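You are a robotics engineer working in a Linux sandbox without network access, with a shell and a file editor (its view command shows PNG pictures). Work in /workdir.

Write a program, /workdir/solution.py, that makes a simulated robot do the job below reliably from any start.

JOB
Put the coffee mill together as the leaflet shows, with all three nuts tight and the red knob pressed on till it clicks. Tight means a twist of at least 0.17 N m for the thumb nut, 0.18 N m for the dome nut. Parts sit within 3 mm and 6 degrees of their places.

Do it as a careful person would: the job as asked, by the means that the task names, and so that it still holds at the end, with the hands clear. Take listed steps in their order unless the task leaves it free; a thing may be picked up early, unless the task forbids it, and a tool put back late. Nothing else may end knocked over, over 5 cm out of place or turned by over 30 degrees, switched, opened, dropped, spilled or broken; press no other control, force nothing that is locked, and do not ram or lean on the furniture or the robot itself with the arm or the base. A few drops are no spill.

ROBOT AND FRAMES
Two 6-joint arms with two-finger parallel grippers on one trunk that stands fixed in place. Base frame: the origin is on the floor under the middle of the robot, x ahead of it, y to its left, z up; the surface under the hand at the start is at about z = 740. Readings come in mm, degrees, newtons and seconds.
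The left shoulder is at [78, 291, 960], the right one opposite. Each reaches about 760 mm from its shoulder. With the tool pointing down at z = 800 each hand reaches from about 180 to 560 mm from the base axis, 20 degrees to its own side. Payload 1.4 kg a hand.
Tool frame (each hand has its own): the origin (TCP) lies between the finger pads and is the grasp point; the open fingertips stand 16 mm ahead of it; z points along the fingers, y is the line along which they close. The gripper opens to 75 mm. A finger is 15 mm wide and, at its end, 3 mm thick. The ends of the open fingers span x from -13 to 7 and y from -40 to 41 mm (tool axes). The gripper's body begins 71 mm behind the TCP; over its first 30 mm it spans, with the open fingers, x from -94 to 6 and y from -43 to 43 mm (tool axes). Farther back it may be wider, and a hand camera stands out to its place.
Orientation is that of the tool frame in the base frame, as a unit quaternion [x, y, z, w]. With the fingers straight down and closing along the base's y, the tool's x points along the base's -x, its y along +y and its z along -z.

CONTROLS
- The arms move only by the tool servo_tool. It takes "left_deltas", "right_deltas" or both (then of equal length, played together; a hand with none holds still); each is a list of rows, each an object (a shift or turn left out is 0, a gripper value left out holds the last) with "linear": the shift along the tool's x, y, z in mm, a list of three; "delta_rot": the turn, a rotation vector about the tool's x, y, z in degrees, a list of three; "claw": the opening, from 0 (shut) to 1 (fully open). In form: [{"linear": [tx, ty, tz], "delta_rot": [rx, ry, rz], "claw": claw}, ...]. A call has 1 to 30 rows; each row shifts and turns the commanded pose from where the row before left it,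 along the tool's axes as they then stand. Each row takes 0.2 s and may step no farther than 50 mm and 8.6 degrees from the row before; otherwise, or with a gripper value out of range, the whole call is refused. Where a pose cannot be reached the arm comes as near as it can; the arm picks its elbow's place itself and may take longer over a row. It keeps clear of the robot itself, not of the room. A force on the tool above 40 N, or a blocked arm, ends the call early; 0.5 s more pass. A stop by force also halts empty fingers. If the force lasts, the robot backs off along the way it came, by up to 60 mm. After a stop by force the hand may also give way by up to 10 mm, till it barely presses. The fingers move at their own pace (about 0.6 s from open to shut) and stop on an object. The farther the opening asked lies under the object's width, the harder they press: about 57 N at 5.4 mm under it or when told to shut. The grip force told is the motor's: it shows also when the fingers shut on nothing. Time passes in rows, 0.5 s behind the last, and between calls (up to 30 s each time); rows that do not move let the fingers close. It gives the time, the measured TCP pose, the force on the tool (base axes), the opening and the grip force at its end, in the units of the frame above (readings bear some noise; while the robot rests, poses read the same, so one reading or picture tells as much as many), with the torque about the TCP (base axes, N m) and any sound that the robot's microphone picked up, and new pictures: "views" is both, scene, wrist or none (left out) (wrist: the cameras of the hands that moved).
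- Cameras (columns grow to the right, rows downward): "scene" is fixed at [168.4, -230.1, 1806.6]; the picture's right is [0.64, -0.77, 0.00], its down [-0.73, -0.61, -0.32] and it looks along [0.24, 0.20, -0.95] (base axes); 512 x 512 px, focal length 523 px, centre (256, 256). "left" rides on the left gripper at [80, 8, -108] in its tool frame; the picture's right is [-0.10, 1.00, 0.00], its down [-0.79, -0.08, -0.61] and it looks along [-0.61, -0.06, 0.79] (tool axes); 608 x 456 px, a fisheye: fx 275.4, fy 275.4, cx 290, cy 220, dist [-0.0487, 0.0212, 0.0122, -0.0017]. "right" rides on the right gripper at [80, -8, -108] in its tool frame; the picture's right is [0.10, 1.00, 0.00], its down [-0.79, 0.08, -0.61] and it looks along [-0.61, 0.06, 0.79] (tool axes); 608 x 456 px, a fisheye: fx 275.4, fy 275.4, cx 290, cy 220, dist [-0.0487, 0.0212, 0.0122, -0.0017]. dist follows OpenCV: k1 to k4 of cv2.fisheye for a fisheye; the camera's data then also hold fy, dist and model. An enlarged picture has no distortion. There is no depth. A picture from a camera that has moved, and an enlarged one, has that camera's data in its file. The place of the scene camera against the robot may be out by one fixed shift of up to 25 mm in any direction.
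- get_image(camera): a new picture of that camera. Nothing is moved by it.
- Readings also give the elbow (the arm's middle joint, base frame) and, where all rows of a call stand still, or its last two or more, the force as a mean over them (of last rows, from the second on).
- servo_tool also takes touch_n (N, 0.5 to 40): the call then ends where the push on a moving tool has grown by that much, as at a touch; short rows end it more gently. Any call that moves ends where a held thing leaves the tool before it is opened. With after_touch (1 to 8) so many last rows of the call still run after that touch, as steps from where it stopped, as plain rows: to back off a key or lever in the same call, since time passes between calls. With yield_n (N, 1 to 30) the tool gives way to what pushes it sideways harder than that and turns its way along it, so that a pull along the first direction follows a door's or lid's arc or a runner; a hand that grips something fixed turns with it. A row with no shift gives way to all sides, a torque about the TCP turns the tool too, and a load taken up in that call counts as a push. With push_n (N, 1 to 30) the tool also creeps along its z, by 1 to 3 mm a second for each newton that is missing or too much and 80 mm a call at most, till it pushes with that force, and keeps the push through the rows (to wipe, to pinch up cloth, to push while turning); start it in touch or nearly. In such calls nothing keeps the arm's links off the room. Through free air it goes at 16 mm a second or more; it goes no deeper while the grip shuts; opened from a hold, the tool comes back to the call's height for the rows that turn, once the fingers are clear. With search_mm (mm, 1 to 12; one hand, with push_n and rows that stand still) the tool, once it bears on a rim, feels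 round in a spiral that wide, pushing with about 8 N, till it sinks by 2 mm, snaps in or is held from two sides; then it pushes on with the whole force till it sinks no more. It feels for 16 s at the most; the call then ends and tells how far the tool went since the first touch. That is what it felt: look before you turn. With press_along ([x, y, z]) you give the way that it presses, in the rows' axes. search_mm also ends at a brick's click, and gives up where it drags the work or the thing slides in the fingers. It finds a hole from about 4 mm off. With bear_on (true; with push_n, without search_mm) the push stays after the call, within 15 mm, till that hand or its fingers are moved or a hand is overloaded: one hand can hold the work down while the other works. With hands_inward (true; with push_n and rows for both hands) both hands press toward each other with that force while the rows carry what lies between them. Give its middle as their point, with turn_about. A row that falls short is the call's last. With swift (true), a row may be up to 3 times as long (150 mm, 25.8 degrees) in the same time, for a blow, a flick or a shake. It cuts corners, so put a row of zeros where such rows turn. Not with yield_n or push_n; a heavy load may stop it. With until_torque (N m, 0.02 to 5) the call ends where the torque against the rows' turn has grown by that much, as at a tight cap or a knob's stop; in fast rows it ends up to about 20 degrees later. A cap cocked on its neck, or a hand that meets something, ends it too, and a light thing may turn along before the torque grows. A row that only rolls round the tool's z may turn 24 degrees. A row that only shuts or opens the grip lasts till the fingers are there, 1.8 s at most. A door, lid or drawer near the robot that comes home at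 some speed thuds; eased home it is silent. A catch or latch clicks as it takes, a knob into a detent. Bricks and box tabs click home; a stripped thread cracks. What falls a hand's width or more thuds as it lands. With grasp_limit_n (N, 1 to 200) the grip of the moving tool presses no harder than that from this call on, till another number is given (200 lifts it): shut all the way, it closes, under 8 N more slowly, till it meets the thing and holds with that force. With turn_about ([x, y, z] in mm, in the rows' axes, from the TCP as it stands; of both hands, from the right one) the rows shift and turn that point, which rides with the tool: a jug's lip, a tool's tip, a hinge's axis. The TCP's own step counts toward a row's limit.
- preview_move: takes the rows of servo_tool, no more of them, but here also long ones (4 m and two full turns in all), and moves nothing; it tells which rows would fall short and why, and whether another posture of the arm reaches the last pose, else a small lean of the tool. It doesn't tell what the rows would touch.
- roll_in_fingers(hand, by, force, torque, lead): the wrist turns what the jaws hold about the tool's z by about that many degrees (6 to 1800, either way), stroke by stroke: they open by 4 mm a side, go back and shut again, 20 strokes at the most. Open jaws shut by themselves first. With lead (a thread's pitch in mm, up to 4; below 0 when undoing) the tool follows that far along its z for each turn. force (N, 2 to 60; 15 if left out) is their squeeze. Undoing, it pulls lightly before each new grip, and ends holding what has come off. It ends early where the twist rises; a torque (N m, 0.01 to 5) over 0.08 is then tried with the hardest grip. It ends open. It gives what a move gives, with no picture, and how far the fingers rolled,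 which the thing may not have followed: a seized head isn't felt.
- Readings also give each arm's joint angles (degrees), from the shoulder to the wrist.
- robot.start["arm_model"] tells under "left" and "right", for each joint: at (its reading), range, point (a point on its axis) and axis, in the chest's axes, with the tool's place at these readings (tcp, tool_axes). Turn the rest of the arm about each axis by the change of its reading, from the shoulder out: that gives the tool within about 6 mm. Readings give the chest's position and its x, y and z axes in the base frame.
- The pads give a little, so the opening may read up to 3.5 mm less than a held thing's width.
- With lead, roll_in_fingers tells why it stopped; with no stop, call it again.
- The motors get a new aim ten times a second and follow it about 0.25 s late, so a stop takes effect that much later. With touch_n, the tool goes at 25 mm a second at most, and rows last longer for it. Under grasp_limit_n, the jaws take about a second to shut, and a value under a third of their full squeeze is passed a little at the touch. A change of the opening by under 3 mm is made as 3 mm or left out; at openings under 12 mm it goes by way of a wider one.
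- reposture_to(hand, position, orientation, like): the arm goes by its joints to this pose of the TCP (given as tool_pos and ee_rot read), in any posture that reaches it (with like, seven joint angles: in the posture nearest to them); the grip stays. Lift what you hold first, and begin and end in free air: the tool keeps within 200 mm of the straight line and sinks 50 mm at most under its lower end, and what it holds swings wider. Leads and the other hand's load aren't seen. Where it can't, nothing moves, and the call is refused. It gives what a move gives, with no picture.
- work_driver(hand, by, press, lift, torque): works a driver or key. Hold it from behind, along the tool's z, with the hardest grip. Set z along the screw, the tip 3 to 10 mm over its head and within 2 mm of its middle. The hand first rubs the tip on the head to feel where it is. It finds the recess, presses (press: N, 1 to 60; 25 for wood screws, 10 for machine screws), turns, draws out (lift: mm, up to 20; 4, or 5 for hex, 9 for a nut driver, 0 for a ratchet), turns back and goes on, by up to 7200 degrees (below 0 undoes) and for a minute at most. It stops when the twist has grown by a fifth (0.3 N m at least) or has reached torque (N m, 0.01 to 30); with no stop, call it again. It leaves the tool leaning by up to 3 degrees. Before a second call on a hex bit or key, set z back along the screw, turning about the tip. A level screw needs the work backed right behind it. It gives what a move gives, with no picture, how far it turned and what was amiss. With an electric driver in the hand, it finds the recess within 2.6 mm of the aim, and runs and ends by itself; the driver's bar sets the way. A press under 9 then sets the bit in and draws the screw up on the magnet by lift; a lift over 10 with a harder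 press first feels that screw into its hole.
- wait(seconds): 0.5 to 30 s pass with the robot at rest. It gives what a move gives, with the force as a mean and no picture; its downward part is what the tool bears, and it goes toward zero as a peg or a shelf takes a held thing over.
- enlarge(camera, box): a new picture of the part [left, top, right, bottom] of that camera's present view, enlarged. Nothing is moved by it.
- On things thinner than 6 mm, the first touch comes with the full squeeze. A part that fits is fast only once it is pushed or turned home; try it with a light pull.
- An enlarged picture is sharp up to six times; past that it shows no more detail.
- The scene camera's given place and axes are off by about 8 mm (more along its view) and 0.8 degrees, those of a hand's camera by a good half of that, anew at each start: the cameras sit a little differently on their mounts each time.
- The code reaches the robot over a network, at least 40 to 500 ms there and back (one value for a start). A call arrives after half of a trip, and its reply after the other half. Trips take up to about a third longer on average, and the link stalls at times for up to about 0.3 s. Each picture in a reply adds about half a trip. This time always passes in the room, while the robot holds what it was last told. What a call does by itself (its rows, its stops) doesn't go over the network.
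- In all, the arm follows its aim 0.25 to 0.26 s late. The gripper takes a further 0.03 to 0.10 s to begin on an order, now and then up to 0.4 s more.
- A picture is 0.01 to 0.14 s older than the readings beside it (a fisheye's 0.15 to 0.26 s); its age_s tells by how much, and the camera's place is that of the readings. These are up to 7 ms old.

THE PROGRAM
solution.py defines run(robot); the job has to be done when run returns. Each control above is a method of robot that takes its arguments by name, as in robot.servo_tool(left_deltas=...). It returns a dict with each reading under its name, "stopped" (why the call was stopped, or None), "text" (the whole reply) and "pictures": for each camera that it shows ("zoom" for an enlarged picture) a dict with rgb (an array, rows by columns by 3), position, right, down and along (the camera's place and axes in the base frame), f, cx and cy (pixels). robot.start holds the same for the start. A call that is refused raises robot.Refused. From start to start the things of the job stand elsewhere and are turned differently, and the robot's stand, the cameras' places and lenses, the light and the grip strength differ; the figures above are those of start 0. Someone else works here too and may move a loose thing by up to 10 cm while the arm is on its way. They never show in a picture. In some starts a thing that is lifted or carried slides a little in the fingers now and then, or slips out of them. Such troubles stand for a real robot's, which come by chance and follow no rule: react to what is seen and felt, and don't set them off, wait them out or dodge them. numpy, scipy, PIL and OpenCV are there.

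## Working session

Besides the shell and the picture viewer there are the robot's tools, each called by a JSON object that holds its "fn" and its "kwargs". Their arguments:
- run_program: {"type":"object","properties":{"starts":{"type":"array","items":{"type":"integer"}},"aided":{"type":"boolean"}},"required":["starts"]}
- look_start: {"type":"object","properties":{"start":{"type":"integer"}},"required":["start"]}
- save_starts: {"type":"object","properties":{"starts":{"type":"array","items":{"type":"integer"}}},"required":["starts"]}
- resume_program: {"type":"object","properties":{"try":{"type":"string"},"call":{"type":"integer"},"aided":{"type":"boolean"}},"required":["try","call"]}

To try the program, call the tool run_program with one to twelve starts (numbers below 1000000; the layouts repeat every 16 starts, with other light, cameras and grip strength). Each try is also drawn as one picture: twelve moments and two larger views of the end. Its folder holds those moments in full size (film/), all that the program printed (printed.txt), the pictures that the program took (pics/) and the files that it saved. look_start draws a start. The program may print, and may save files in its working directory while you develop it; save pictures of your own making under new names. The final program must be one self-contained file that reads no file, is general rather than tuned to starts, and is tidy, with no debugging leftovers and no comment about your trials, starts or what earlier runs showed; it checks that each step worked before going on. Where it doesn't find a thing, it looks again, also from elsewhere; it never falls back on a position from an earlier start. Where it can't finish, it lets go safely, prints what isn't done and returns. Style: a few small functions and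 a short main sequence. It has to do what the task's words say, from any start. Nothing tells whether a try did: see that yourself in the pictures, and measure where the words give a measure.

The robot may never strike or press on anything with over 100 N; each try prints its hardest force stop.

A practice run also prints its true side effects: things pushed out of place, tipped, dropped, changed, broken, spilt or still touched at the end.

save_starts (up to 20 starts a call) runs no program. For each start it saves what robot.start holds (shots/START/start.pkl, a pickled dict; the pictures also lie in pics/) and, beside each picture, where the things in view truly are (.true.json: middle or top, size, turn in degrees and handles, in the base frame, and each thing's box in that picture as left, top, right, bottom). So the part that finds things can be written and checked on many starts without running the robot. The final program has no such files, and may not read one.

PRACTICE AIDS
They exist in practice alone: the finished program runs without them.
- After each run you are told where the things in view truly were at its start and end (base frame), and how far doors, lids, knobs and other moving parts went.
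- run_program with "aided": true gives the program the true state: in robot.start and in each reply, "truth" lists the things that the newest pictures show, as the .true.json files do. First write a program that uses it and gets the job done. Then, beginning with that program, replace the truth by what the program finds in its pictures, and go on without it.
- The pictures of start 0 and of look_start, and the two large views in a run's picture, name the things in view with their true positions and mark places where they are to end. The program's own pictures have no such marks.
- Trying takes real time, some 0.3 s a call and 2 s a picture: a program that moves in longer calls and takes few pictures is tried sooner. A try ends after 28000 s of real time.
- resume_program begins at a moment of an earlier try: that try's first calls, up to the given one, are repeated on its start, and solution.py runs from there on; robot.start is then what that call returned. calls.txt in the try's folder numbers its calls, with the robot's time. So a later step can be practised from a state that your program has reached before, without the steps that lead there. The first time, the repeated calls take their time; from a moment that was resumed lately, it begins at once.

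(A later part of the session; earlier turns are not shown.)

```bash
cd /workdir/src; cat c_parts.py d_arm.py e_calibration.py
```

```text
# ---------------------------------------------------------------- the parts (origin: middle of the foot)

TOP = 100.0
FRONT = Shape(3).line((-44.2, -62, 12), (-44.2, -62, 54), (44.2, -62, 54), (44.2, -62, 12))
FRONT.add(Shape(3).square((-25, 25), (64.4, 80.7), 0), frame((0, -62.1, 0), (90, 0, 0)))


def case_shape():
    """The drawer's opening faces -y."""
    case = Shape(4).block((-70, 70), (-70, 70), (0, 11)).square((-70, 70), (-70, 70), 11)
    case.box((-62, 62), (-62, 62), (12, 88.5)).box((-66.8, 66.8), (-66.8, 66.8), (88.5, TOP)).add(FRONT)
    half = Shape(2).ring(39.8, TOP, arc=(0, 180)).ring(21.7, TOP, arc=(18, 162))
    half.line((22, -5.45, TOP), (26.8, -5.45, TOP), (26.8, 5.45, TOP), (22, 5.45, TOP))
    half.add(Shape(2).turned((2.45, TOP), (2.45, 111)), shift(48, 48))
    return case.add(half).add(half, turn(z=180))


def drawer_shape():
    """The origin lies on the back of the front panel; the box runs along +y."""
    drawer = Shape(3).box((-47.5, 47.5), (-7.6, 0), (0, 45)).block((-43.1, 43.1), (0, 103), (0, 5))
    drawer.block((-43.1, -38.2), (0, 103), (0, 38)).block((38.2, 43.1), (0, 103), (0, 38)).block((-40, 40), (100.5, 105.6), (0, 38))
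    for z in (0, 38.2):
        drawer.line((-43.1, 0, z), (-43.1, 99, z)).line((43.1, 0, z), (43.1, 99, z)).line((-38, 105.6, z), (38, 105.6, z))
    drawer.line((-38.2, 0, 38.2), (-38.2, 100.5, 38.2), (38.2, 100.5, 38.2), (38.2, 0, 38.2))
    pull = Shape().turned((5, 0), (5, 9)).turned((8.9, 10.1), (8.9, 18.1)).ring(8.9, 10.1).ring(7.9, 19.1)
    return drawer.add(pull, frame((0, -7.6, 24.5), (90, 0, 0)))


def spindle_shape():
    spindle = Shape().turned((4, 0), (4, 10), outline=False).turned((15.25, 11.1), (15.25, 15), (7.35, 33.4))
    spindle.ring(15.25, 11.1).ring(7.35, 33.4).turned((5, 33.4), (5, 93)).ring(5, 93)
    return spindle.box((-3.3, 3.3), (-3.3, 3.3), (93, 103.6)).turned((3, 103.6), (3, 112)).ring(2, 112.8)


SQUARE = Shape(0.5).box((-3.3, 3.3), (-3.3, 3.3), (93, 103.6))


def ring_shape():
    ring = Shape(1).turned((20.8, 0.5), (20.8, 21.5)).ring(20.8, 0.4).ring(20.8, 22).ring(17.5, 22)
    return ring.box((20, 25.65), (-4.1, 4.1), (0, 8.9)).box((-25.65, -20), (-4.1, 4.1), (0, 8.9))


def hopper_shape():
    hopper = Shape(2).turned((25.15, 0), (25.15, 16.3)).turned((25.15, 16.3), (33, 34.3), (33, 41))
    hopper.ring(25.15, 2.5).ring(33, 46).ring(30.35, 46).ring(11.05, 41.5).ring(7.35, 41.5)
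    ear = Shape(2).block((23, 60), (-8.9, 8.9), (0, 2.5)).turned((11.85, 0), (11.85, 2.5), x=67.9, outline=False)
    for z in (0, 2.5):
        ear.ring(11.85, z, 67.9, (-125, 125)).line((24, 8.9, z), (58, 8.9, z)).line((24, -8.9, z), (58, -8.9, z))
    return hopper.add(ear.ring(3.4, 2.5, 67.9)).add(ear, turn(z=180))


def crank_shape():
    crank = Shape().turned((10.8, 0), (10.8, 11.6)).ring(10.8, 0.6).ring(10.8, 11.6)
    crank.square((-3.63, 3.63), (-3.63, 3.63), 11.6).turned((9.8, 0), (9.8, 8.2), x=82).ring(9.8, 0.6, 82).ring(9.8, 8.2, 82)
    crank.turned((3, 8.2), (3, 24.5), x=82).ring(2, 25.6, 82).block((8, 74), (-5.85, 5.85), (0, 7.2))
    for y, z in ((y, z) for y in (-5.85, 5.85) for z in (0.6, 7.2)):
        crank.line((10, y, z), (72, y, z))
    return crank


@cache
def hand_shape(width):
    """The gripper in its tool frame; only the fingers have edges."""
    finger = Shape().solid([(x, width / 2 + y, z) for z, back, thick in ((16, -6, 2.5), (-7, -26, 7), (-30, -46, 15.5))
                            for x in (6.5, back) for y in ((6.5 - x) / 30, thick)])
    finger.solid([(x, width / 2 + y, z) for z, back, thick in ((-30, -46, 15.5), (-43, -62, 20), (-57, -95, 24), (-70, -95, 24))
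                  for x in (6.5, back) for y in (0, thick)])
    for line in (((6.5, 2.8, 14.5), (6.5, 7.28, -10.44), (6.5, 15.41, -30)), ((-8.88, 0, 14), (-37.42, 1.22, -20)),
                 ((6.5, 0.6, 16), (6.5, 1.8, 16))):
        finger.line(*(np.array(line) + (0, width / 2, 0)))
    hand = Shape().add(finger).add(finger, np.diag([1., -1, 1, 1])).block((-95, 6.5), (-45, 45), (-100, -70))
    return hand.block((-120, 0), (-45, 45), (-200, -100))


@cache
def gripper(width):
    """The hand with its camera."""
    return Shape().add(hand_shape(width)).block((65, 103), (-28, 28), (-137, -100)).block((0, 65), (-15, 15), (-127, -112))


KIT = ("drawer", "spindle", "ring burr", "hopper", "thumb nut", "thumb nut", "bush", "lid", "collar", "crank", "dome nut", "knob")
SLAB_EDGE = Shape(5).block((150, 163), (-220, 220), (845, 857)).line((163, -220, 857), (163, 220, 857))
POST = Shape().turned((85, 860), (85, 1020), outline=False)
TRUNK = Shape().block((-100, 163), (-500, 500), (815, 860)).add(POST, shift(60, 300)).add(POST, shift(60, -300))
SHAPES = {
    "case": case_shape(), "drawer": drawer_shape(), "spindle": spindle_shape(), "ring burr": ring_shape(),
    "hopper": hopper_shape(), "crank": crank_shape(), "block": Shape(2).box((-30, 30), (-30, 30), (0, 20)).ring(4.5, 20),
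    "thumb nut": Shape(1).turned((6.95, 0), (6.95, 4.4)).turned((12.15, 4.4), (12.15, 13))
    .ring(6.95, 0).ring(12.15, 4.5).ring(11.5, 14).ring(2.8, 14),
    "bush": Shape(1).turned((7.1, 0), (7.1, 8.5)).turned((10.45, 8.5), (10.45, 26.9))
    .ring(7.1, 0.2).ring(10.45, 8.5).ring(10.45, 27).ring(5.3, 27),
    "lid": Shape().turned((33.9, 0.2), (33.9, 2), (14.9, 5), outline=False).turned((14.9, 5), (14.9, 13.5))
    .ring(33.9, 0.2).ring(33.9, 2).ring(14.9, 5).ring(14.45, 14).ring(11.05, 14),
    "collar": Shape(1).turned((16.95, 0.7), (16.95, 8), outline=False).ring(16.95, 0.7).ring(16.07, 9).ring(5.43, 9),
    "dome nut": Shape(1, 0.35).turned((11.3, 0), (12.66, 1.06), (12.79, 10)).ring(12.66, 1.06).ring(12.79, 10).ring(3.3, 0)
    .rounded((12.76, 10), (9.65, 15.5), (5.5, 17.2), (0.5, 17.7)),
    "knob": Shape(1).turned((9.6, 0), (9.6, 17.4)).ring(9.6, 0).ring(9.6, 17.4).ring(4.5, 0)
    .rounded((9.65, 17.4), (13.6, 23.3), (13.6, 31.15), (9.7, 34.5), (3, 36)),
}
# ---------------------------------------------------------------- one arm

# An arm's errors: joint offsets, give per N m, play, the place of its base and that of its camera.
USUAL_ERRORS = np.r_[np.zeros(6), 0, 0.055, 0.03, 0.28, 0.6, 0, 0.17, 0.06, 0.03, 0.03, 0.11, 0.07,
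                     0, 0, -2, 0, -1.15, 0, np.zeros(6)]
ERROR_SPREAD = np.r_[0.8, 1, 1, 3.5, 2.5, 3, 0.001, 0.03, 0.06, 0.2, 0.3, 0.001, np.full(6, 0.035),
                     4, 4, 2, 0.35, 0.35, 0.1, 3, 3, 4, 0.35, 0.35, 0.35]
FRICTION = np.array([0.3, 1.15, 0.9, 0.85, 0.7, 0.6])
SUBSETS = [np.flatnonzero([n >> joint & 1 for joint in range(6)]) for n in range(1, 64)]
STIFFNESS = np.array([1.4, 1.4, 1.4, 0.165, 0.165, 0.165])
LAG = np.array([0, 0, 0, 0.45, 0.45, 0.45])  # by how many rows the wrist trails the other joints
OPEN, NO_LOAD = 75.0, (np.zeros(3), 0)


def camera_pose(picture):
    axes = np.array([picture["right"], picture["down"], picture["along"]]).T
    return frame(picture["position"], Rotation.from_matrix(axes).as_rotvec(degrees=True))


class Arm:
    """Moves a soft arm by its joints, against their friction, and tells where it truly is."""

    def __init__(self, robot, side):
        self.robot, self.side, self.errors = robot, side, USUAL_ERRORS.copy()
        self.reply = robot.start
        self.joints = self.order = inverse(side, self.reading(robot.start))
        self.flank, self.drag = np.zeros(6), np.array([-FRICTION, FRICTION])
        self.width, self.load, self.busy = OPEN, NO_LOAD, False
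        self.bound_for, self.haven, self.shunned, self.clicks = None, None, [], 0
        self.lens = robot.start["pictures"][side]
        self.mount = inv(self.reading(robot.start)) @ camera_pose(self.lens)
        self.fingers = inv(self.mount)

    def find_fingers(self, views):
        """Measures where the open fingers sit before the camera, in pictures with different backgrounds."""
        views = [View(self.lens | {"rgb": rgb}, self.mount) for rgb in [self.lens["rgb"]] + [view.rgb for view in views]]
        hand, holds = hand_shape(OPEN), within(5, 0.3)
        guesses = [frame(self.mount[:3, 2] * depth) for depth in range(-14, 15, 2)]
        poses = [seek(view, hand, guesses, 12, holds, tries=15, slack=0.7)[0] for view in views]
        pose, found = best(fit(views, hand, pose, holds) for pose in poses)
        log("fingers", self.side, found, pose[:3, 3], [round(norm(other[:3, 3] - pose[:3, 3]), 1) for other in poses])
        if found < 0.6:
            raise Failed("the fingers are not to be seen")
        self.fingers = inv(self.mount) @ pose

    def reading(self, reply):
        rotation = Rotation.from_quat(reply[self.side + "_ee_rot"])
        return frame(reply[self.side + "_tool_pos"], rotation.as_rotvec(degrees=True))

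    def camera(self, joints=None, flank=None, errors=None):
        joints, flank = self.joints if joints is None else joints, self.flank if flank is None else flank
        offset, give, play, base, mount = (self.errors if errors is None else errors).reshape(5, 6)
        true = joints + offset + give * own_weight(self.side, joints) - play * flank
        root = frame(shoulder(self.side))
        return root @ twist(base) @ inv(root) @ forward(self.side, true) @ self.mount @ twist(mount)

    def hand(self, joints=None, flank=None):
        return self.camera(joints, flank) @ self.fingers

    @property
    def pose(self):
        return self.hand()

    def body(self):
        return Thing("hand", self.pose, gripper(round(self.width)))

    def off_trunk(self, joints, width):
        """How much nearer to the trunk the robot would let the hand come."""
        return gap(apply(forward(self.side, joints), gripper(width).skin), TRUNK.solids) - 4

    def solve(self, goal):
        """The joint readings at which the hand truly is at the goal."""
        aim = goal @ inv(self.hand()) @ forward(self.side, self.joints)
        for _ in range(3):
            joints = inverse(self.side, aim)
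            if np.isnan(joints).any():
                break
            aim = aim @ inv(self.hand(joints, np.zeros(6))) @ goal
        return inverse(self.side, aim)

    def track(self, joints):
        play = USUAL_ERRORS[12:18]
        self.flank, self.joints = (self.flank + (joints - self.joints) / play).clip(-1, 1), joints

    def note(self, reply):
        self.track(inverse(self.side, self.reading(reply)))
        self.width, self.reply = reply[self.side + "_grip_width"], reply
        log("joints", self)

    def ask(self, control, **arguments):
        try:
            reply = getattr(self.robot, control)(**arguments)
        except self.robot.Refused as refusal:
            raise Failed(f"{control} was refused: {refusal}") from refusal
        self.clicks += any(sound in str(reply.get("heard")) for sound in ("click", "snap"))
        return reply

    def sag(self, joints):
        """How far the joints give under the load: a weight at a point of the hand."""
        frames, (point, weight) = chain(self.side, joints), self.load
        return torques(frames, apply(frames[-1], point), [0, 0, -weight]) / STIFFNESS

    def send(self, orders, width=None, **options):
        """Plays commanded joint angles as rows, after setting the jaws to a width."""
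        rows = [] if width is None else [{"claw": float(np.clip(width / OPEN, 0, 1))}]
        for order in (order - self.sag(order) for order in orders):
            first, whole = self.order, untwist(inv(forward(self.side, self.order)) @ forward(self.side, order))
            count = int(max(norm(whole[:3]) / 45, norm(whole[3:]) / (24 if options.get("swift") else 8))) + 1
            for k in range(1, count + 1):
                last, self.order = self.order, first + (order - first) * k / count
                step = untwist(inv(forward(self.side, last)) @ forward(self.side, self.order))
                rows.append({"linear": step[:3].tolist(), "delta_rot": step[3:].tolist()})
        for k in range(0, len(rows), 30):
            self.note(self.ask("servo_tool", **{self.side + "_deltas": rows[k:k + 30]}, **options))
            trouble = self.reply["stopped"] or any("out of reach" in key for key in self.reply) and "out of reach"
            if trouble:
                self.order = self.joints
                self.resync()
                raise (Slipped if "left the tool" in trouble else Failed)(f"the {self.side} arm was held up: {trouble}")

    def follow(self, path, **options):
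        """Leads the joints along a path, ahead of it by their friction and their lag."""
        orders, last, lead = [], self.joints, self.order + self.sag(self.joints) - self.joints
        if min(leeway(joints) for joints in path) < min(0, leeway(self.joints) - 1):
            raise Failed(f"the {self.side} arm can't reach there")
        for joints, following in zip(path, [*path[1:], path[-1]]):
            lead = (lead + 8 * (joints - last)).clip(*self.drag * 0.9)
            orders.append(joints + lead + LAG * (following - last) / 2)
            last = joints
        self.send(orders + [last + lead, last + lead, last + self.drag.mean(0)], **options)

    def short_of(self, goal):
        """The widest angle that a joint before the roll has to turn for the hand to be at the goal."""
        return np.nan_to_num(abs(self.solve(goal) - self.joints)[:5].max())

    def straight(self, goal, step=12):
        """The joint path of a straight line."""
        start = self.hand()
        way = untwist(inv(start) @ goal)
        count = int(max(norm(way[:3]) / step, norm(way[3:]) / 5, self.short_of(goal) / 2.2)) + 1
        return [self.solve(between(start, goal, k / count)) for k in range(1, count + 1)]

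    def way(self, pose, point, weights):
        """The weighted shift of a point of the hand and its turn, from here to a pose, in the room's axes."""
        now = self.pose
        return np.r_[apply(pose, point) - apply(now, point), untwist(pose @ inv(now))[3:]] * weights

    def nudge(self, goal, point, weights):
        """One pulse toward the goal, by the few joints that help most."""
        rates = slopes(lambda joints: self.way(self.hand(joints), point, weights), self.joints)
        wanted = self.way(goal, point, weights)
        options = []
        for subset in SUBSETS:
            step = np.zeros(6)
            step[subset] = np.linalg.lstsq(rates[:, subset], wanted, rcond=None)[0]
            scatter = (0.09 * FRICTION ** 0.5 * (step != 0) + 0.15 * abs(step)) * norm(rates, axis=0)
            options.append((norm(wanted - rates @ step) ** 2 + norm(scatter) ** 2, tuple(step)))
        step, before = np.array(min(options)[1]), self.joints
        way_of, up = np.sign(step), (step > 0).astype(int)
        step += (way_of - self.flank) * abs(way_of) * self.errors[12:18]
        rest = self.drag.mean(0)
        pulse = before + step + np.where(way_of, 1.1 * self.drag[up, range(6)], rest)
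        self.send([pulse, pulse, before + step + rest])
        short = (before + step - self.joints) * abs(way_of)
        stuck = way_of * (abs(self.joints - before) < 0.05)
        self.drag[up, range(6)] += (0.4 * short + 0.03 * stuck).clip(-0.2, 0.2)
        self.drag = self.drag.clip([-2.2 * FRICTION, 0.2 * FRICTION], [-0.2 * FRICTION, 2.2 * FRICTION])

    def settle(self, goal, tolerance, point=(0, 0, 0), weights=(1, 1, 1, 0.5, 0.5, 0.5)):
        """Nudges the hand till this point of it is where the goal has it."""
        if self.short_of(goal) > 1.5:
            self.move(goal)
        if self.short_of(goal) > 4:
            raise Failed(f"the {self.side} hand has caught on something")
        for _ in range(8):
            if norm(self.way(goal, point, weights)) < tolerance:
                break
            self.nudge(goal, point, weights)

    def move(self, goal, tolerance=None):
        self.follow(self.straight(goal))
        if tolerance:
            self.settle(goal, tolerance)

    def relax(self):
        """Stops pushing."""
        self.send([self.joints + self.drag.mean(0)])

    def jaws(self, width):
        self.send([], width)

    def resync(self):
        """Makes the robot's commanded pose the present one, as rows add up small errors."""
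        pose = forward(self.side, self.joints)
        with suppress(Failed):
            self.note(self.ask("reposture_to", hand=self.side, position=pose[:3, 3].tolist(),
                               orientation=Rotation.from_matrix(pose[:3, :3]).as_quat().tolist(),
                               like=self.reply[self.side + "_joint angles"]))
            self.order = inverse(self.side, pose)

    def look(self, place=None, radius=0):
        """A picture from the hand's camera: all of it, or enlarged to so many mm round a place."""
        camera = self.camera()
        if place is None:
            picture = self.ask("get_image", camera=self.side)["pictures"][self.side]
        else:
            middle = View(self.lens, camera).project(np.array(place, float)).clip(50, (558, 406))
            half = np.clip(self.lens["f"] * np.arctan2(radius, norm(place - camera[:3, 3])), 50, 170)
            box = np.r_[middle - half, middle + half].clip(0, (608, 456, 608, 456))
            picture = self.ask("enlarge", camera=self.side, box=[int(edge) for edge in box])["pictures"]["zoom"]
        view = View(picture, camera, hand_shape(round(self.width)).placed(self.pose))
        view.arm, view.joints, view.flank = self, self.joints, self.flank
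        return view


def swing(start, goal, step=4.0):
    """The joint path that turns all joints evenly."""
    count = int(abs(goal - start).max() / step) + 1
    return [start + (goal - start) * k / count for k in range(1, count + 1)]
# ---------------------------------------------------------------- calibration on the case

CASE = SHAPES["case"]
FREE = within(25, 6)


class Calibration:
    """A Kalman filter over both arms' errors and the case's place on the mat."""

    def __init__(self, arms, case):
        self.arms = arms
        self.state = np.r_[USUAL_ERRORS, USUAL_ERRORS, case[:2, 3], heading(case[:3, 0])]
        self.spread = np.diag(np.r_[ERROR_SPREAD, ERROR_SPREAD, 30, 30, 5] ** 2.0)
        self.publish()

    def publish(self):
        for k, arm in enumerate(self.arms):
            arm.errors = self.state[30 * k:30 * k + 30]
        self.pose = on_mat(*self.state[60:])

    def correct(self, view):
        """Puts an earlier picture's camera where it is now known to have been."""
        camera = view.arm.camera(view.joints, view.flank)
        view.screens, view.camera = [planes @ view.camera @ inv(camera) for planes in view.screens], camera

    def search(self, view):
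        """Looks for the case in a picture, as far round as the filter is unsure, and learns from it."""
        self.correct(view)
        first = 30 * self.arms.index(view.arm)
        guesses = [view.camera @ inv(view.arm.camera(view.joints, view.flank, state[first:first + 30])) @ on_mat(*state[60:])
                   for state in np.random.default_rng(0).multivariate_normal(self.state, 2 * self.spread, 60)]
        pose = seek(view, CASE, guesses, 40, FREE, tries=6, slack=2.5)[0]
        pose, found, information = fit([view], CASE, pose, FREE, 2)
        log("sighting", view.arm.side, found, untwist(inv(self.pose) @ pose))
        return [(view, self.learn(view, pose, information))] if found > 0.6 else []

    def learn(self, view, case, information):
        """Takes in a sighting of the case; gives where it is seen by the corrected camera."""
        middle, seen = frame(CASE.middle()), inv(view.camera) @ case
        used = np.r_[np.arange(30) + 30 * self.arms.index(view.arm), 60, 61, 62]

        def miss(x):
            camera = view.arm.camera(view.joints, view.flank, x[:30]) @ twist(x[33:])
            return untwist(inv(camera @ seen @ middle) @ on_mat(*x[30:33]) @ middle)

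        state = self.state
        for _ in range(2):
            x = np.r_[state[used], np.zeros(6)]
            rates, rows = slopes(miss, x), np.zeros((6, 63))
            rows[:, used] = rates[:, :33]
            noise = inv(information) + rates[:, 33:] @ inv(within(0.5, 0.17)) @ rates[:, 33:].T
            surprise = miss(x) + rows @ (self.state - state)
            expected = rows @ self.spread @ rows.T + noise
            expected += noise * max(0, surprise @ inv(expected) @ surprise / 15 - 1)
            gain = self.spread @ rows.T @ inv(expected)
            state = self.state - gain @ surprise
        self.state, self.spread = state, self.spread - gain @ rows @ self.spread
        self.publish()
        self.correct(view)
        return view.camera @ seen
```

```bash
cd /workdir/src; cat f_world.py g_survey.py h_finding.py
```

```text
# ---------------------------------------------------------------- the things, and moving among them

HEIGHTS = (0, 30, 60, 100, 150, 200)


class Thing:
    """A shape that lies on the mat, or rides on a hand or on the case."""

    def __init__(self, kind, pose, shape=None):
        self.kind, self.shape, self.carrier, self.local = kind, shape or SHAPES[kind], None, pose
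        self.reach, self.centre = self.shape.radius(), self.shape.middle()
        self.seat, self.fitted, self.astray = None, False, False

    @property
    def pose(self):
        return self.local if self.carrier is None else self.carrier.pose @ self.local

    def put(self, pose, carrier=None):
        self.carrier, self.local = carrier, pose if carrier is None else inv(carrier.pose) @ pose

    def seen_at(self, pose):
        """Notes where it was seen; a round thing's spin doesn't show."""
        spin = untwist(inv(self.pose) @ pose)[5] * (self.kind not in PERIODS)
        self.put(pose @ turn(z=-spin), self.carrier)

    def mounted(self):
        return isinstance(self.carrier, Thing)

    def middle(self):
        return apply(self.pose, self.centre)

    def skin(self):
        return apply(self.pose, self.shape.skin)

    def solids(self):
        return self.shape.placed(self.pose)

    def gap(self, points):
        """Roughly the least distance of the points from it, up to 40 mm."""
        points = apply(inv(self.pose), points)
        near = points[(abs(points - self.centre) < self.shape.skin.max(0) - self.centre + 40).all(1)]
        return min(gap(near, self.shape.solids), 40) if len(near) else 40


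def bearing(arm, place):
    return heading(place[:2] - shoulder(arm.side)[:2])


def lookout(arm, inward=-20, distance=240):
    """A high posture, turned toward the middle by so many degrees; by default out of the way."""
    yaw = -SIDES[arm.side] * inward
    place = apply(frame(shoulder(arm.side), (0, 0, yaw)), (distance, 0, 80))
    return inverse(arm.side, pointing(place, yaw, 10))


def raised(arm, joints, height):
    """The posture with the tool so much higher, leaning and drawn back as far as that needs."""
    pose = forward(arm.side, joints)
    inward = unit((shoulder(arm.side) - pose[:3, 3]) * [1, 1, 0])
    height = min(height, max(0, 1080 - pose[2, 3]))
    for back in range(0, 240 if height else 0, 10):
        leaning = about(pose[:3, 3], np.cross((0, 0, 1), inward) * min(back, 40) / 4) @ pose
        higher = inverse(arm.side, frame(inward * max(0, back - 40) + [0, 0, height]) @ leaning)
        if leeway(higher) > 2:
            return higher
    return joints


def arches(arm, goal):
    """Ever higher joint paths to a goal."""
    for height in HEIGHTS:
        up, down = ([raised(arm, end, rung) for rung in np.linspace(0, height, height // 50 + 2)] for end in (arm.joints, goal))
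        stops = up + down[::-1]
        steps = [joints for a, b in zip(stops, stops[1:]) if norm(b - a) > 0.01 for joints in swing(a, b)]
        yield np.array([arm.joints, *steps[:-1], goal])


def swerved(path, step, chance):
    """The path with a random swerve round one of its steps."""
    before, after = np.minimum(chance.integers(2, 20, 2), (step, len(path) - 1 - step))
    bump = np.interp(range(len(path)), [step - before, step, step + after], [0, 1, 0])
    swerve = np.outer(bump, chance.normal(0, chance.uniform(0.3, 1.6) * min(before, after), 6))
    return (path + swerve).clip(np.minimum(path, RANGES[:, 0] + 3), np.maximum(path, RANGES[:, 1] - 3))


class Bench:
    """Knows where everything is and moves the arms clear of it."""

    def __init__(self, arms, case):
        self.arms, self.case, self.trunk = arms, Thing("case", case), Thing("trunk", np.eye(4), TRUNK)
        self.things, self.bounds, self.reserved = [self.case, self.trunk], None, np.zeros(GRID.shape[:2], bool)
        self.last_seen, self.mishaps = self.case.middle(), 0

    def named(self, kind):
        return [thing for thing in self.things if thing.kind == kind]

    def fitted(self, *kinds):
        return [thing for kind in kinds for thing in self.named(kind) if thing.fitted]

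    def loose(self):
        return [thing for thing in self.things if thing.kind in KIT and thing.carrier is None]

    def carried(self, carrier):
        return [thing for thing in self.things if thing.carrier is carrier]

    def inside(self, margin):
        """The cells that lie on the mat by this margin."""
        return (abs(GRID[..., :2] - self.bounds.mean(0)) < np.ptp(self.bounds, axis=0) / 2 - margin).all(2)

    def other(self, arm):
        return self.arms[1 - self.arms.index(arm)]

    def obstacles(self, but):
        """The things, and a hand that holds the work."""
        return [thing for thing in self.things if thing not in but] + [arm.body() for arm in self.arms if arm.busy]

    def solids(self, but=()):
        return [planes for thing in self.obstacles(but) for planes in thing.solids()]

    def room(self, points, but=()):
        return min(thing.gap(points) for thing in self.obstacles(but))

    def crowding(self, arm, path):
        """At each step of a path, by what share the hand and its load have less room than they should."""
        load, hands = self.carried(arm), np.array([arm.hand(joints) for joints in path])
        skin = np.vstack([arm.body().shape.skin] + [apply(thing.local, thing.shape.skin) for thing in load])
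        room = np.array([min(self.room(points, load), points[:, 2].min() - MAT, arm.off_trunk(joints, round(arm.width)))
                         for joints, points in zip(path, (apply(hand, skin) for hand in hands))])
        wanted = np.minimum(*(room[end] - 1 + 0.15 * norm(hands[:, :3, 3] - hands[end, :3, 3], axis=1) for end in (0, -1)))
        return (wanted.clip(None, 20) - room).clip(0) / wanted.clip(3, 20)

    def route(self, arm, goal):
        """A joint path over or round whatever is in the way."""
        routes, chance = [], np.random.default_rng(self.mishaps)
        for path in arches(arm, goal):
            routes.append((self.crowding(arm, path), path))
            if not routes[-1][0].any():
                return path[1:]
        for count in range(240):
            routes.sort(key=lambda route: route[0].max() + route[0].sum() / 10)
            if routes[0][0].max() < 0.3 + count / 400:
                break
            rank = chance.integers(len(routes)) // 2
            crowding, path = routes[rank]
            path = swerved(path, crowding.argmax(), chance)
            routes[rank] = min(routes[rank], (self.crowding(arm, path), path), key=lambda route: route[0].max() + route[0].sum() / 10)
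        log("route", arm.side, count, routes[0][0].max())
        return routes[0][1][1:]

    def park(self, arm):
        arm.haven = None
        if abs(arm.joints - lookout(arm)).max() > 6:
            arm.follow(self.route(arm, lookout(arm)))

    def travel(self, arm, goal):
        """Takes a hand through free air to a pose or to joint angles, with the other one out of the way."""
        goal = arm.solve(goal) if goal.ndim == 2 else goal
        if leeway(goal) < 0:
            raise Failed(f"the {arm.side} arm can't reach there")
        if not self.other(arm).busy:
            self.park(self.other(arm))
        arm.bound_for, arm.haven = arm.hand(goal), None
        arm.follow(self.route(arm, goal))
        arm.haven = arm.pose

    def watch(self, place, radius, but=(), aside=0):
        """Takes a camera to where it sees a place, if it can from so far aside, and gives its picture."""
        points = place + np.array([(0, 0, 25), (25, 0, 5), (-25, 0, 5), (0, 25, 5), (0, -25, 5), (0, 0, 60)])
        options, solids, aside = [], self.solids(but), (aside + 40 * self.mishaps) % 80
        for arm, by, (tilt, away) in product(self.arms, (0, -40, 40), ((0, 160), (15, 165), (30, 185), (45, 225), (55, 330))):
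            pose = pointing(place, bearing(arm, place) + by, tilt) @ shift(z=-away)
            if not arm.busy and leeway(inverse(arm.side, pose)) > 0 and leeway(arm.solve(pose)) > 3:
                seen = 1 - hidden(points, apply(pose, arm.mount[:3, 3]), solids).mean()
                room = min(self.room(apply(pose, gripper(OPEN).skin)), arm.off_trunk(arm.solve(pose), OPEN) + 10)
                options.append((seen - tilt / 200 - abs(abs(by) - aside) / 400 - norm(arm.pose[:3, 3] - place) / 2000
                                - max(0, 25 - room), arm, pose))
        if not options:
            raise Failed("no camera gets there")
        _, arm, pose = max(options, key=lambda option: option[0])
        self.travel(arm, pose)
        return arm.look(place + (0, 0, 20), radius)
# ---------------------------------------------------------------- finding the case

def spot_case(views):
    """Searches wide pictures for the case; a quarter turn is left open."""
    guesses = [on_mat(x, y, yaw) for x in (300, 430, 560) for y in (-170, 0, 170) for yaw in range(0, 90, 10)]
    return best(seek(view, CASE, guesses, 85, within(15, 3), tries=6, slack=3.5) for view in views)[0]


def see_case(view, guess, others=(), shape=CASE):
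    """Fits the case near a rough guess."""
    middle = frame(apply(guess, CASE.middle()))
    sight = unit(middle[:3, 3] - view.camera[:3, 3])
    guesses = [middle @ frame(sight * depth, sight * roll) @ inv(middle) @ guess
               for roll in (-5, -2.5, 0, 2.5, 5) for depth in (-14, 0, 14)]
    pose = seek(view, shape, guesses, 45, FREE, others, tries=4, slack=2)[0]
    return fit([view], shape, pose, FREE, 2, others)


def facing(sightings):
    """By how many quarter turns the case was taken wrongly, judged by its studs, slots and front."""
    def score(view, case):
        _, pixels, normals = view.edges(FRONT, case, CASE.placed(case))
        miss, clear = view.match(pixels, normals, 2) if len(pixels) else np.zeros((2, 0))
        return fit([view], CASE, case, FREE, 0.5)[1] + (clear * (abs(miss) < 2) - 0.45).sum() / len(FRONT.points)

    return max((0, 90, 180, 270), key=lambda yaw: sum(score(view, case @ turn(z=yaw)) for view, case in sightings))


def case_views(arm, calibration):
    """Looks at the case from all round, as far as the arm reaches."""
    sightings = []
    for aside, tilt in ((0, 35), (0, 52), (-40, 40), (-45, 22), (-85, 22), (0, 15), (45, 22), (85, 22), (40, 40)):
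        middle = apply(calibration.pose, (0, 0, 65))
        pose = pointing(middle, bearing(arm, middle) + aside, tilt) @ shift(z=-190)
        if leeway(arm.solve(pose)) > 4 and gap(apply(pose, gripper(OPEN).skin), TRUNK.solids) > 25:
            arm.follow(swing(arm.joints, arm.solve(pose)))
            sightings += calibration.search(arm.look(middle, 135))
    return sightings


def calibrate_from(arms, post):
    """Spots the case from a lookout and calibrates the arms on it; gives its pose."""
    views, sightings = [], []
    for arm in arms:
        arm.follow(swing(arm.joints, lookout(arm)))
    for arm in arms:
        for joints in (lookout(arm), lookout(arm, 5, 300), lookout(arm, *post)):
            arm.follow(swing(arm.joints, joints))
            views.append(arm.look())
        arm.follow(swing(arm.joints, lookout(arm)))
        arm.find_fingers(views[-3:])
    views = views[2::3]
    calibration = Calibration(arms, spot_case(views))
    for view in views:
        calibration.search(view)
    for arm in arms:
        sightings += case_views(arm, calibration)
        arm.follow(swing(arm.joints, lookout(arm)))
    if len(sightings) < 4 or len({view.arm for view, _ in sightings}) < 2:
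        raise Failed("the case was not found")
    right_way = turn(z=facing(sightings))
    fits = [(view, *see_case(view, case @ right_way)) for view, case in sightings]
    calibration = Calibration(arms, calibration.pose @ right_way)
    for view, case, found, information in fits:
        if found > 0.88 * np.median([fitted[2] for fitted in fits if fitted[0].arm is view.arm]):
            calibration.learn(view, case, information)
    return calibration.pose


def calibrate(arms):
    for post in ((35, 330), (50, 300), (15, 330)):
        with suppress(Failed, ValueError):
            return calibrate_from(arms, post)
    raise Failed("the case was not found")
# ---------------------------------------------------------------- what lies where

POSTS = ((0, 330), (35, 330), (70, 330), (40, 200))
CELL = 2.5
GRID = np.dstack(np.meshgrid(np.arange(120, 820, CELL), np.arange(-600, 600, CELL), [MAT + 3], indexing="ij"))
# kind: half the width of its footprint, its tint against the mat's, the leans at which it can rest
LOOKS = {
    "drawer": (46, (-0.3, 0.13), (0, 90, -90, 180)), "hopper": (29, (-0.45, 0.18), (0, 77, 180)),
    "crank": (10, (-0.14, -0.16), (0, 90, -90, 180)), "lid": (33, (-0.7, 0.32), (0, 148, 180)),
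    "ring burr": (20, (-0.04, -0.07), (0, 90, 180)), "spindle": (14, (-0.08, -0.01), (0, 96)),
    "knob": (13, (-1.07, -0.04), (78, 0, 180)), "collar": (16, (-0.13, -0.14), (0, 90)),
    "thumb nut": (12, (-0.35, 0.63), (0, 90, 180)), "dome nut": (12, (-0.08, -0.05), (0, 90, 165)),
    "bush": (9, (-0.15, -0.07), (0, 90, 180)), "block": (30, (-0.35, 0.25), (0,)),
}
ODDS = {"dome nut": 0.08, "bush": -0.15}  # a standing dome nut shows few clear edges, a bush many
PERIODS = {"drawer": 360, "crank": 360, "hopper": 180, "ring burr": 180, "block": 90}


def disc(diameter):
    return cv2.getStructuringElement(cv2.MORPH_ELLIPSE, (int(diameter) | 1,) * 2)


def depth_of(mask):
    """How far each cell lies inside a mask, in mm."""
    return CELL * cv2.distanceTransform(mask.astype(np.uint8), cv2.DIST_L2, 5)


def cells(points):
    index = np.round((points[..., :2] - GRID[0, 0, :2]) / CELL).astype(int).clip(0, np.array(GRID.shape[:2]) - 1)
    return index[..., 0], index[..., 1]


def footprint(clouds, margin=0):
    """The cells within a margin of the ground that these clouds of points span."""
    mask = np.zeros(GRID.shape[:2], np.uint8)
    for points in clouds:
        cv2.fillConvexPoly(mask, cv2.convexHull(np.column_stack(cells(points)[::-1]).astype(np.int32)), 1)
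    return depth_of(mask == 0) <= margin


def ground_tint(views, zone):
    """The commonest tint in a zone."""
    tints = np.vstack([view.tints(GRID[zone][::7]) for view in views])
    some = tints[::len(tints) // 200 + 1]
    return some[(norm(some[:, None] - some, axis=2) < 0.04).sum(0).argmax()]


def looks_bare(view, ground):
    """The cells where a picture shows nothing but smooth ground of this tint."""
    slope = np.hypot(*(cv2.Sobel(view.vivid.mean(2), -1, *way) for way in ((1, 0), (0, 1))))
    bare = ((norm(tint(view.vivid) - ground, axis=2) < 0.075) & (slope < 0.19)).astype(np.uint8)
    bare = cv2.morphologyEx(bare, cv2.MORPH_OPEN, disc(11 if view.dist is None else 5))
    return cv2.remap(bare, view.project(GRID).astype(np.float32), None, cv2.INTER_NEAREST) > 0


def bare_votes(bench, views):
    """In how many of the pictures each cell shows the bare mat."""
    around = abs(norm(GRID - bench.case.pose[:3, 3], axis=2) - 150) < 40
    for arm in bench.arms:
        arm.mat_tint = ground_tint([view for view in views if view.arm is arm], around)
    return np.sum([looks_bare(view, view.arm.mat_tint) for view in views], 0, np.uint8)


def leaflet(bare):
    """The leaning sheet behind which no mat shows."""
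    options = []
    for yaw in range(-30, 31, 2):
        points = apply(turn(z=-yaw), GRID[bare & (depth_of(bare) < 4)])
        for y in range(-600, 600, 5):
            front = np.sort(points[abs(points[:, 1] - y) < 205, 0])[-8:-7]
            options += [turn(z=yaw) @ shift(x, y, MAT) for x in front]
    sides = np.percentile(GRID[bare][:, 1], (3, 97)) + (150, -150)
    pose = min((pose for pose in options if sides[0] < pose[1, 3] < sides[1]), key=lambda pose: pose[0, 3])
    return Thing("leaflet", pose, Shape().solid([(x, y, z) for x, z in ((0, 0), (-4, 8), (130, 268), (195, 0))
                                                 for y in (-215, 215)]))


def note_surroundings(bench, views, bare):
    """Notes the mat's bounds, the leaflet, the trunk's edge and that things may lie beside the mat."""
    rows, columns = (np.flatnonzero(bare.sum(axis) > 25)[[0, -1]] for axis in (1, 0))
    bench.bounds = GRID[rows, columns, :2]
    kerb = Shape().block((100, 800), (-150, 150), (0, 50))
    bench.things += [leaflet(bare), Thing("kerb", on_mat(0, bench.bounds[1, 1] + 165), kerb)]
    bench.trunk.put(best(fit(views, SLAB_EDGE, shift(x), within((9, 0.1, 0.1), 0.01), 4) for x in range(-30, 31, 10))[0])
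    log("surroundings", bench.bounds.ravel(), bench.things[-2].pose[:2, 3], bench.trunk.pose[0, 3])


def spots(taken, zone):
    """The widest places of the footprints."""
    depth = cv2.GaussianBlur(depth_of(cv2.morphologyEx(taken.astype(np.uint8), cv2.MORPH_CLOSE, disc(3))), (0, 0), 1)
    peaks = zone & (depth >= cv2.dilate(depth, disc(9))) & (depth > 6) & (depth < 65)
    found = []
    for half, x, y in sorted(zip(depth[peaks], *GRID[peaks].T[:2]), reverse=True):
        if all(np.hypot(x - place[0], y - place[1]) > max(size, 15) for place, size in found):
            found.append((np.array([x, y, MAT]), half))
    return [place for place, _ in found]


def resting(kind, place, yaw=0, tip=0):
    """The pose of a part that lies with its middle over a place, tipped by so much."""
    pose = turn(z=yaw) @ turn(x=tip) @ frame(-SHAPES[kind].middle())
    return frame(place) @ shift(z=-apply(pose, SHAPES[kind].skin)[:, 2].min()) @ pose


def guesses(kind, place, tip):
    period = PERIODS.get(kind, 360 if tip % 180 else 1)
    step = np.clip(400 / SHAPES[kind].radius(), 6, 20) if period > 1 else 1
    return [resting(kind, place, yaw, tip) for yaw in np.arange(0, period, step)]


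def lying(pose, height=1.5):
    """What is known of a thing that lies on a level surface: its height and its lean."""
    return within((15, 15, height), (0.6, 0.6, 20), inv(pose))


def slid(view, shape, guess, reach, slack, others):
    """Sweeps a guess over the picture, keeping its height."""
    score, pose = view.sweep(shape, guess, reach, slack, others)
    sight = apply(pose, shape.middle()) - view.camera[:3, 3]
    return score, frame(sight / sight[2] * (guess[2, 3] - pose[2, 3])) @ pose


def likeness(view, kind, pose, others):
    """How well the colours inside a part's outline suit it."""
    shape, eye = SHAPES[kind], view.camera[:3, 3]
    points = apply(pose, shape.middle() + 0.9 * (shape.skin - shape.middle()))
    tints = view.tints(points[~hidden(points, eye, others + view.screens)]) - view.arm.mat_tint
    if len(tints) < 0.3 * len(points):
        return -1
    return -0.8 * max(0, norm(np.median(tints, axis=0) - LOOKS[kind][1]) - 0.12)


def fit_lying(view, shape, guess, reach, others, height=1.5):
    """Fits a lying part near a guess; gives its pose and the share of its edges that were found."""
    swept = guess
    for _ in range(3):
        swept = slid(view, shape, swept, reach, 0.8, others)[1]
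    return best(fit([view], shape, pose, lying(pose, height), 1.2, others) for pose in (swept, guess))


def recognise(view, place, kind, tips, reach, others):
    """Fits a kind of part near a place; gives the best score and the thing."""
    shape, results = SHAPES[kind], []
    reach = max(reach, shape.radius() - LOOKS[kind][0] + 10)
    for tip in tips:
        swept = sorted((slid(view, shape, guess, reach, 1.5, others) for guess in guesses(kind, place, tip)),
                       key=lambda result: -result[0])
        for _, pose in swept[:4]:
            pose, found = fit_lying(view, shape, fit([view], shape, pose, lying(pose), 2.5, others)[0], 14, others)
            odds = ODDS.get(kind, 0) if tip == tips[0] else -0.04
            results.append((found + likeness(view, kind, pose, others) + odds, Thing(kind, pose)))
    return max(results, key=lambda result: result[0])


def missing(bench):
    return {kind for kind in LOOKS if len(bench.named(kind)) < max(1, KIT.count(kind))}


def inspect(bench, place, reach, tipped):
    """Looks closely at a place, twice if in doubt, and notes the missing thing that lies there."""
    kerbs, kinds, scores = bench.named("kerb"), missing(bench), []
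    for aside, radius, reach in ((0, 70 + reach, reach), (40, 75, 10)):
        view, others = bench.watch(place, radius, aside=aside), bench.solids(kerbs)
        sightings = [recognise(view, place, kind, LOOKS[kind][2][:3 * tipped + 1], reach, others) for kind in kinds]
        sightings = [(score, thing) for score, thing in sightings if score > 0.45 and bench.case.gap(thing.skin()) > -5
                     and bench.room((thing.skin() + thing.middle()) / 2, kerbs) > 0]
        if not sightings:
            return
        score, thing = max(sightings, key=lambda sighting: sighting[0])
        log("inspected", thing, view, thing.pose, score, others, place)
        if score > (1.2 - scores[0] if scores else 0.75):
            log("found", thing.kind, score, thing.middle(), lean(thing.pose))
            return bench.things.append(thing)
        kinds, scores = [thing.kind for _, thing in sightings], [score]
        place = np.r_[thing.middle()[:2], place[2]]


def hiding_places(bench, unknown, near):
    """Where a part may be that shows no footprint of its own, the nearest places first."""
    share = cv2.blur((unknown & bench.inside((0, -150))).astype(np.float32), (21, 21))[20::20, ::20]
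    places = [place - (0, 0, 3) for place in GRID[20::20, ::20][share > 0.1] if bench.room(place[None], bench.named("kerb")) > 6]
    places += [*apply(bench.case.pose, [(45, -45, TOP), (-45, 45, TOP)])]
    return sorted(places, key=lambda place: norm(place[:2] - near[:2]) + 2 * abs(place[1] - place[1].clip(*bench.bounds[:, 1])))


def survey(bench, near=None):
    """Looks over the whole mat, and finds the parts that are not known or not where they were."""
    views = []
    for arm, post in product(bench.arms, POSTS):
        bench.travel(arm, lookout(arm, *post))
        views.append(arm.look())
    votes = bare_votes(bench, views)
    bare = votes > 0
    if bench.bounds is None:
        note_surroundings(bench, views, bare)
    for part in bench.loose():
        if bare[cells(part.skin())].mean() > 0.7:
            bench.things.remove(part)

    def unknown(clear, margin):
        return ~clear & ~footprint([thing.skin() for thing in bench.things if thing.kind in SHAPES], margin)

    def search(places, reach, tipped):
        for place in places:
            if missing(bench) - ({"block"} if tipped else set()) and bench.room(place[None] + (0, 0, 2), bench.named("kerb")) > 6:
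                inspect(bench, place, reach, tipped)

    for clear, margin in ((bare, 4), (votes > 0.35 * cv2.dilate(votes, disc(15)), 25)):
        places = spots(unknown(clear, margin), bench.inside(5))
        search(sorted(places, key=lambda place: place[1] > bench.case.pose[1, 3]), 25, near is not None)
    search(hiding_places(bench, unknown(bare, 4), bench.case.middle() if near is None else near)[:30], 40, True)
```

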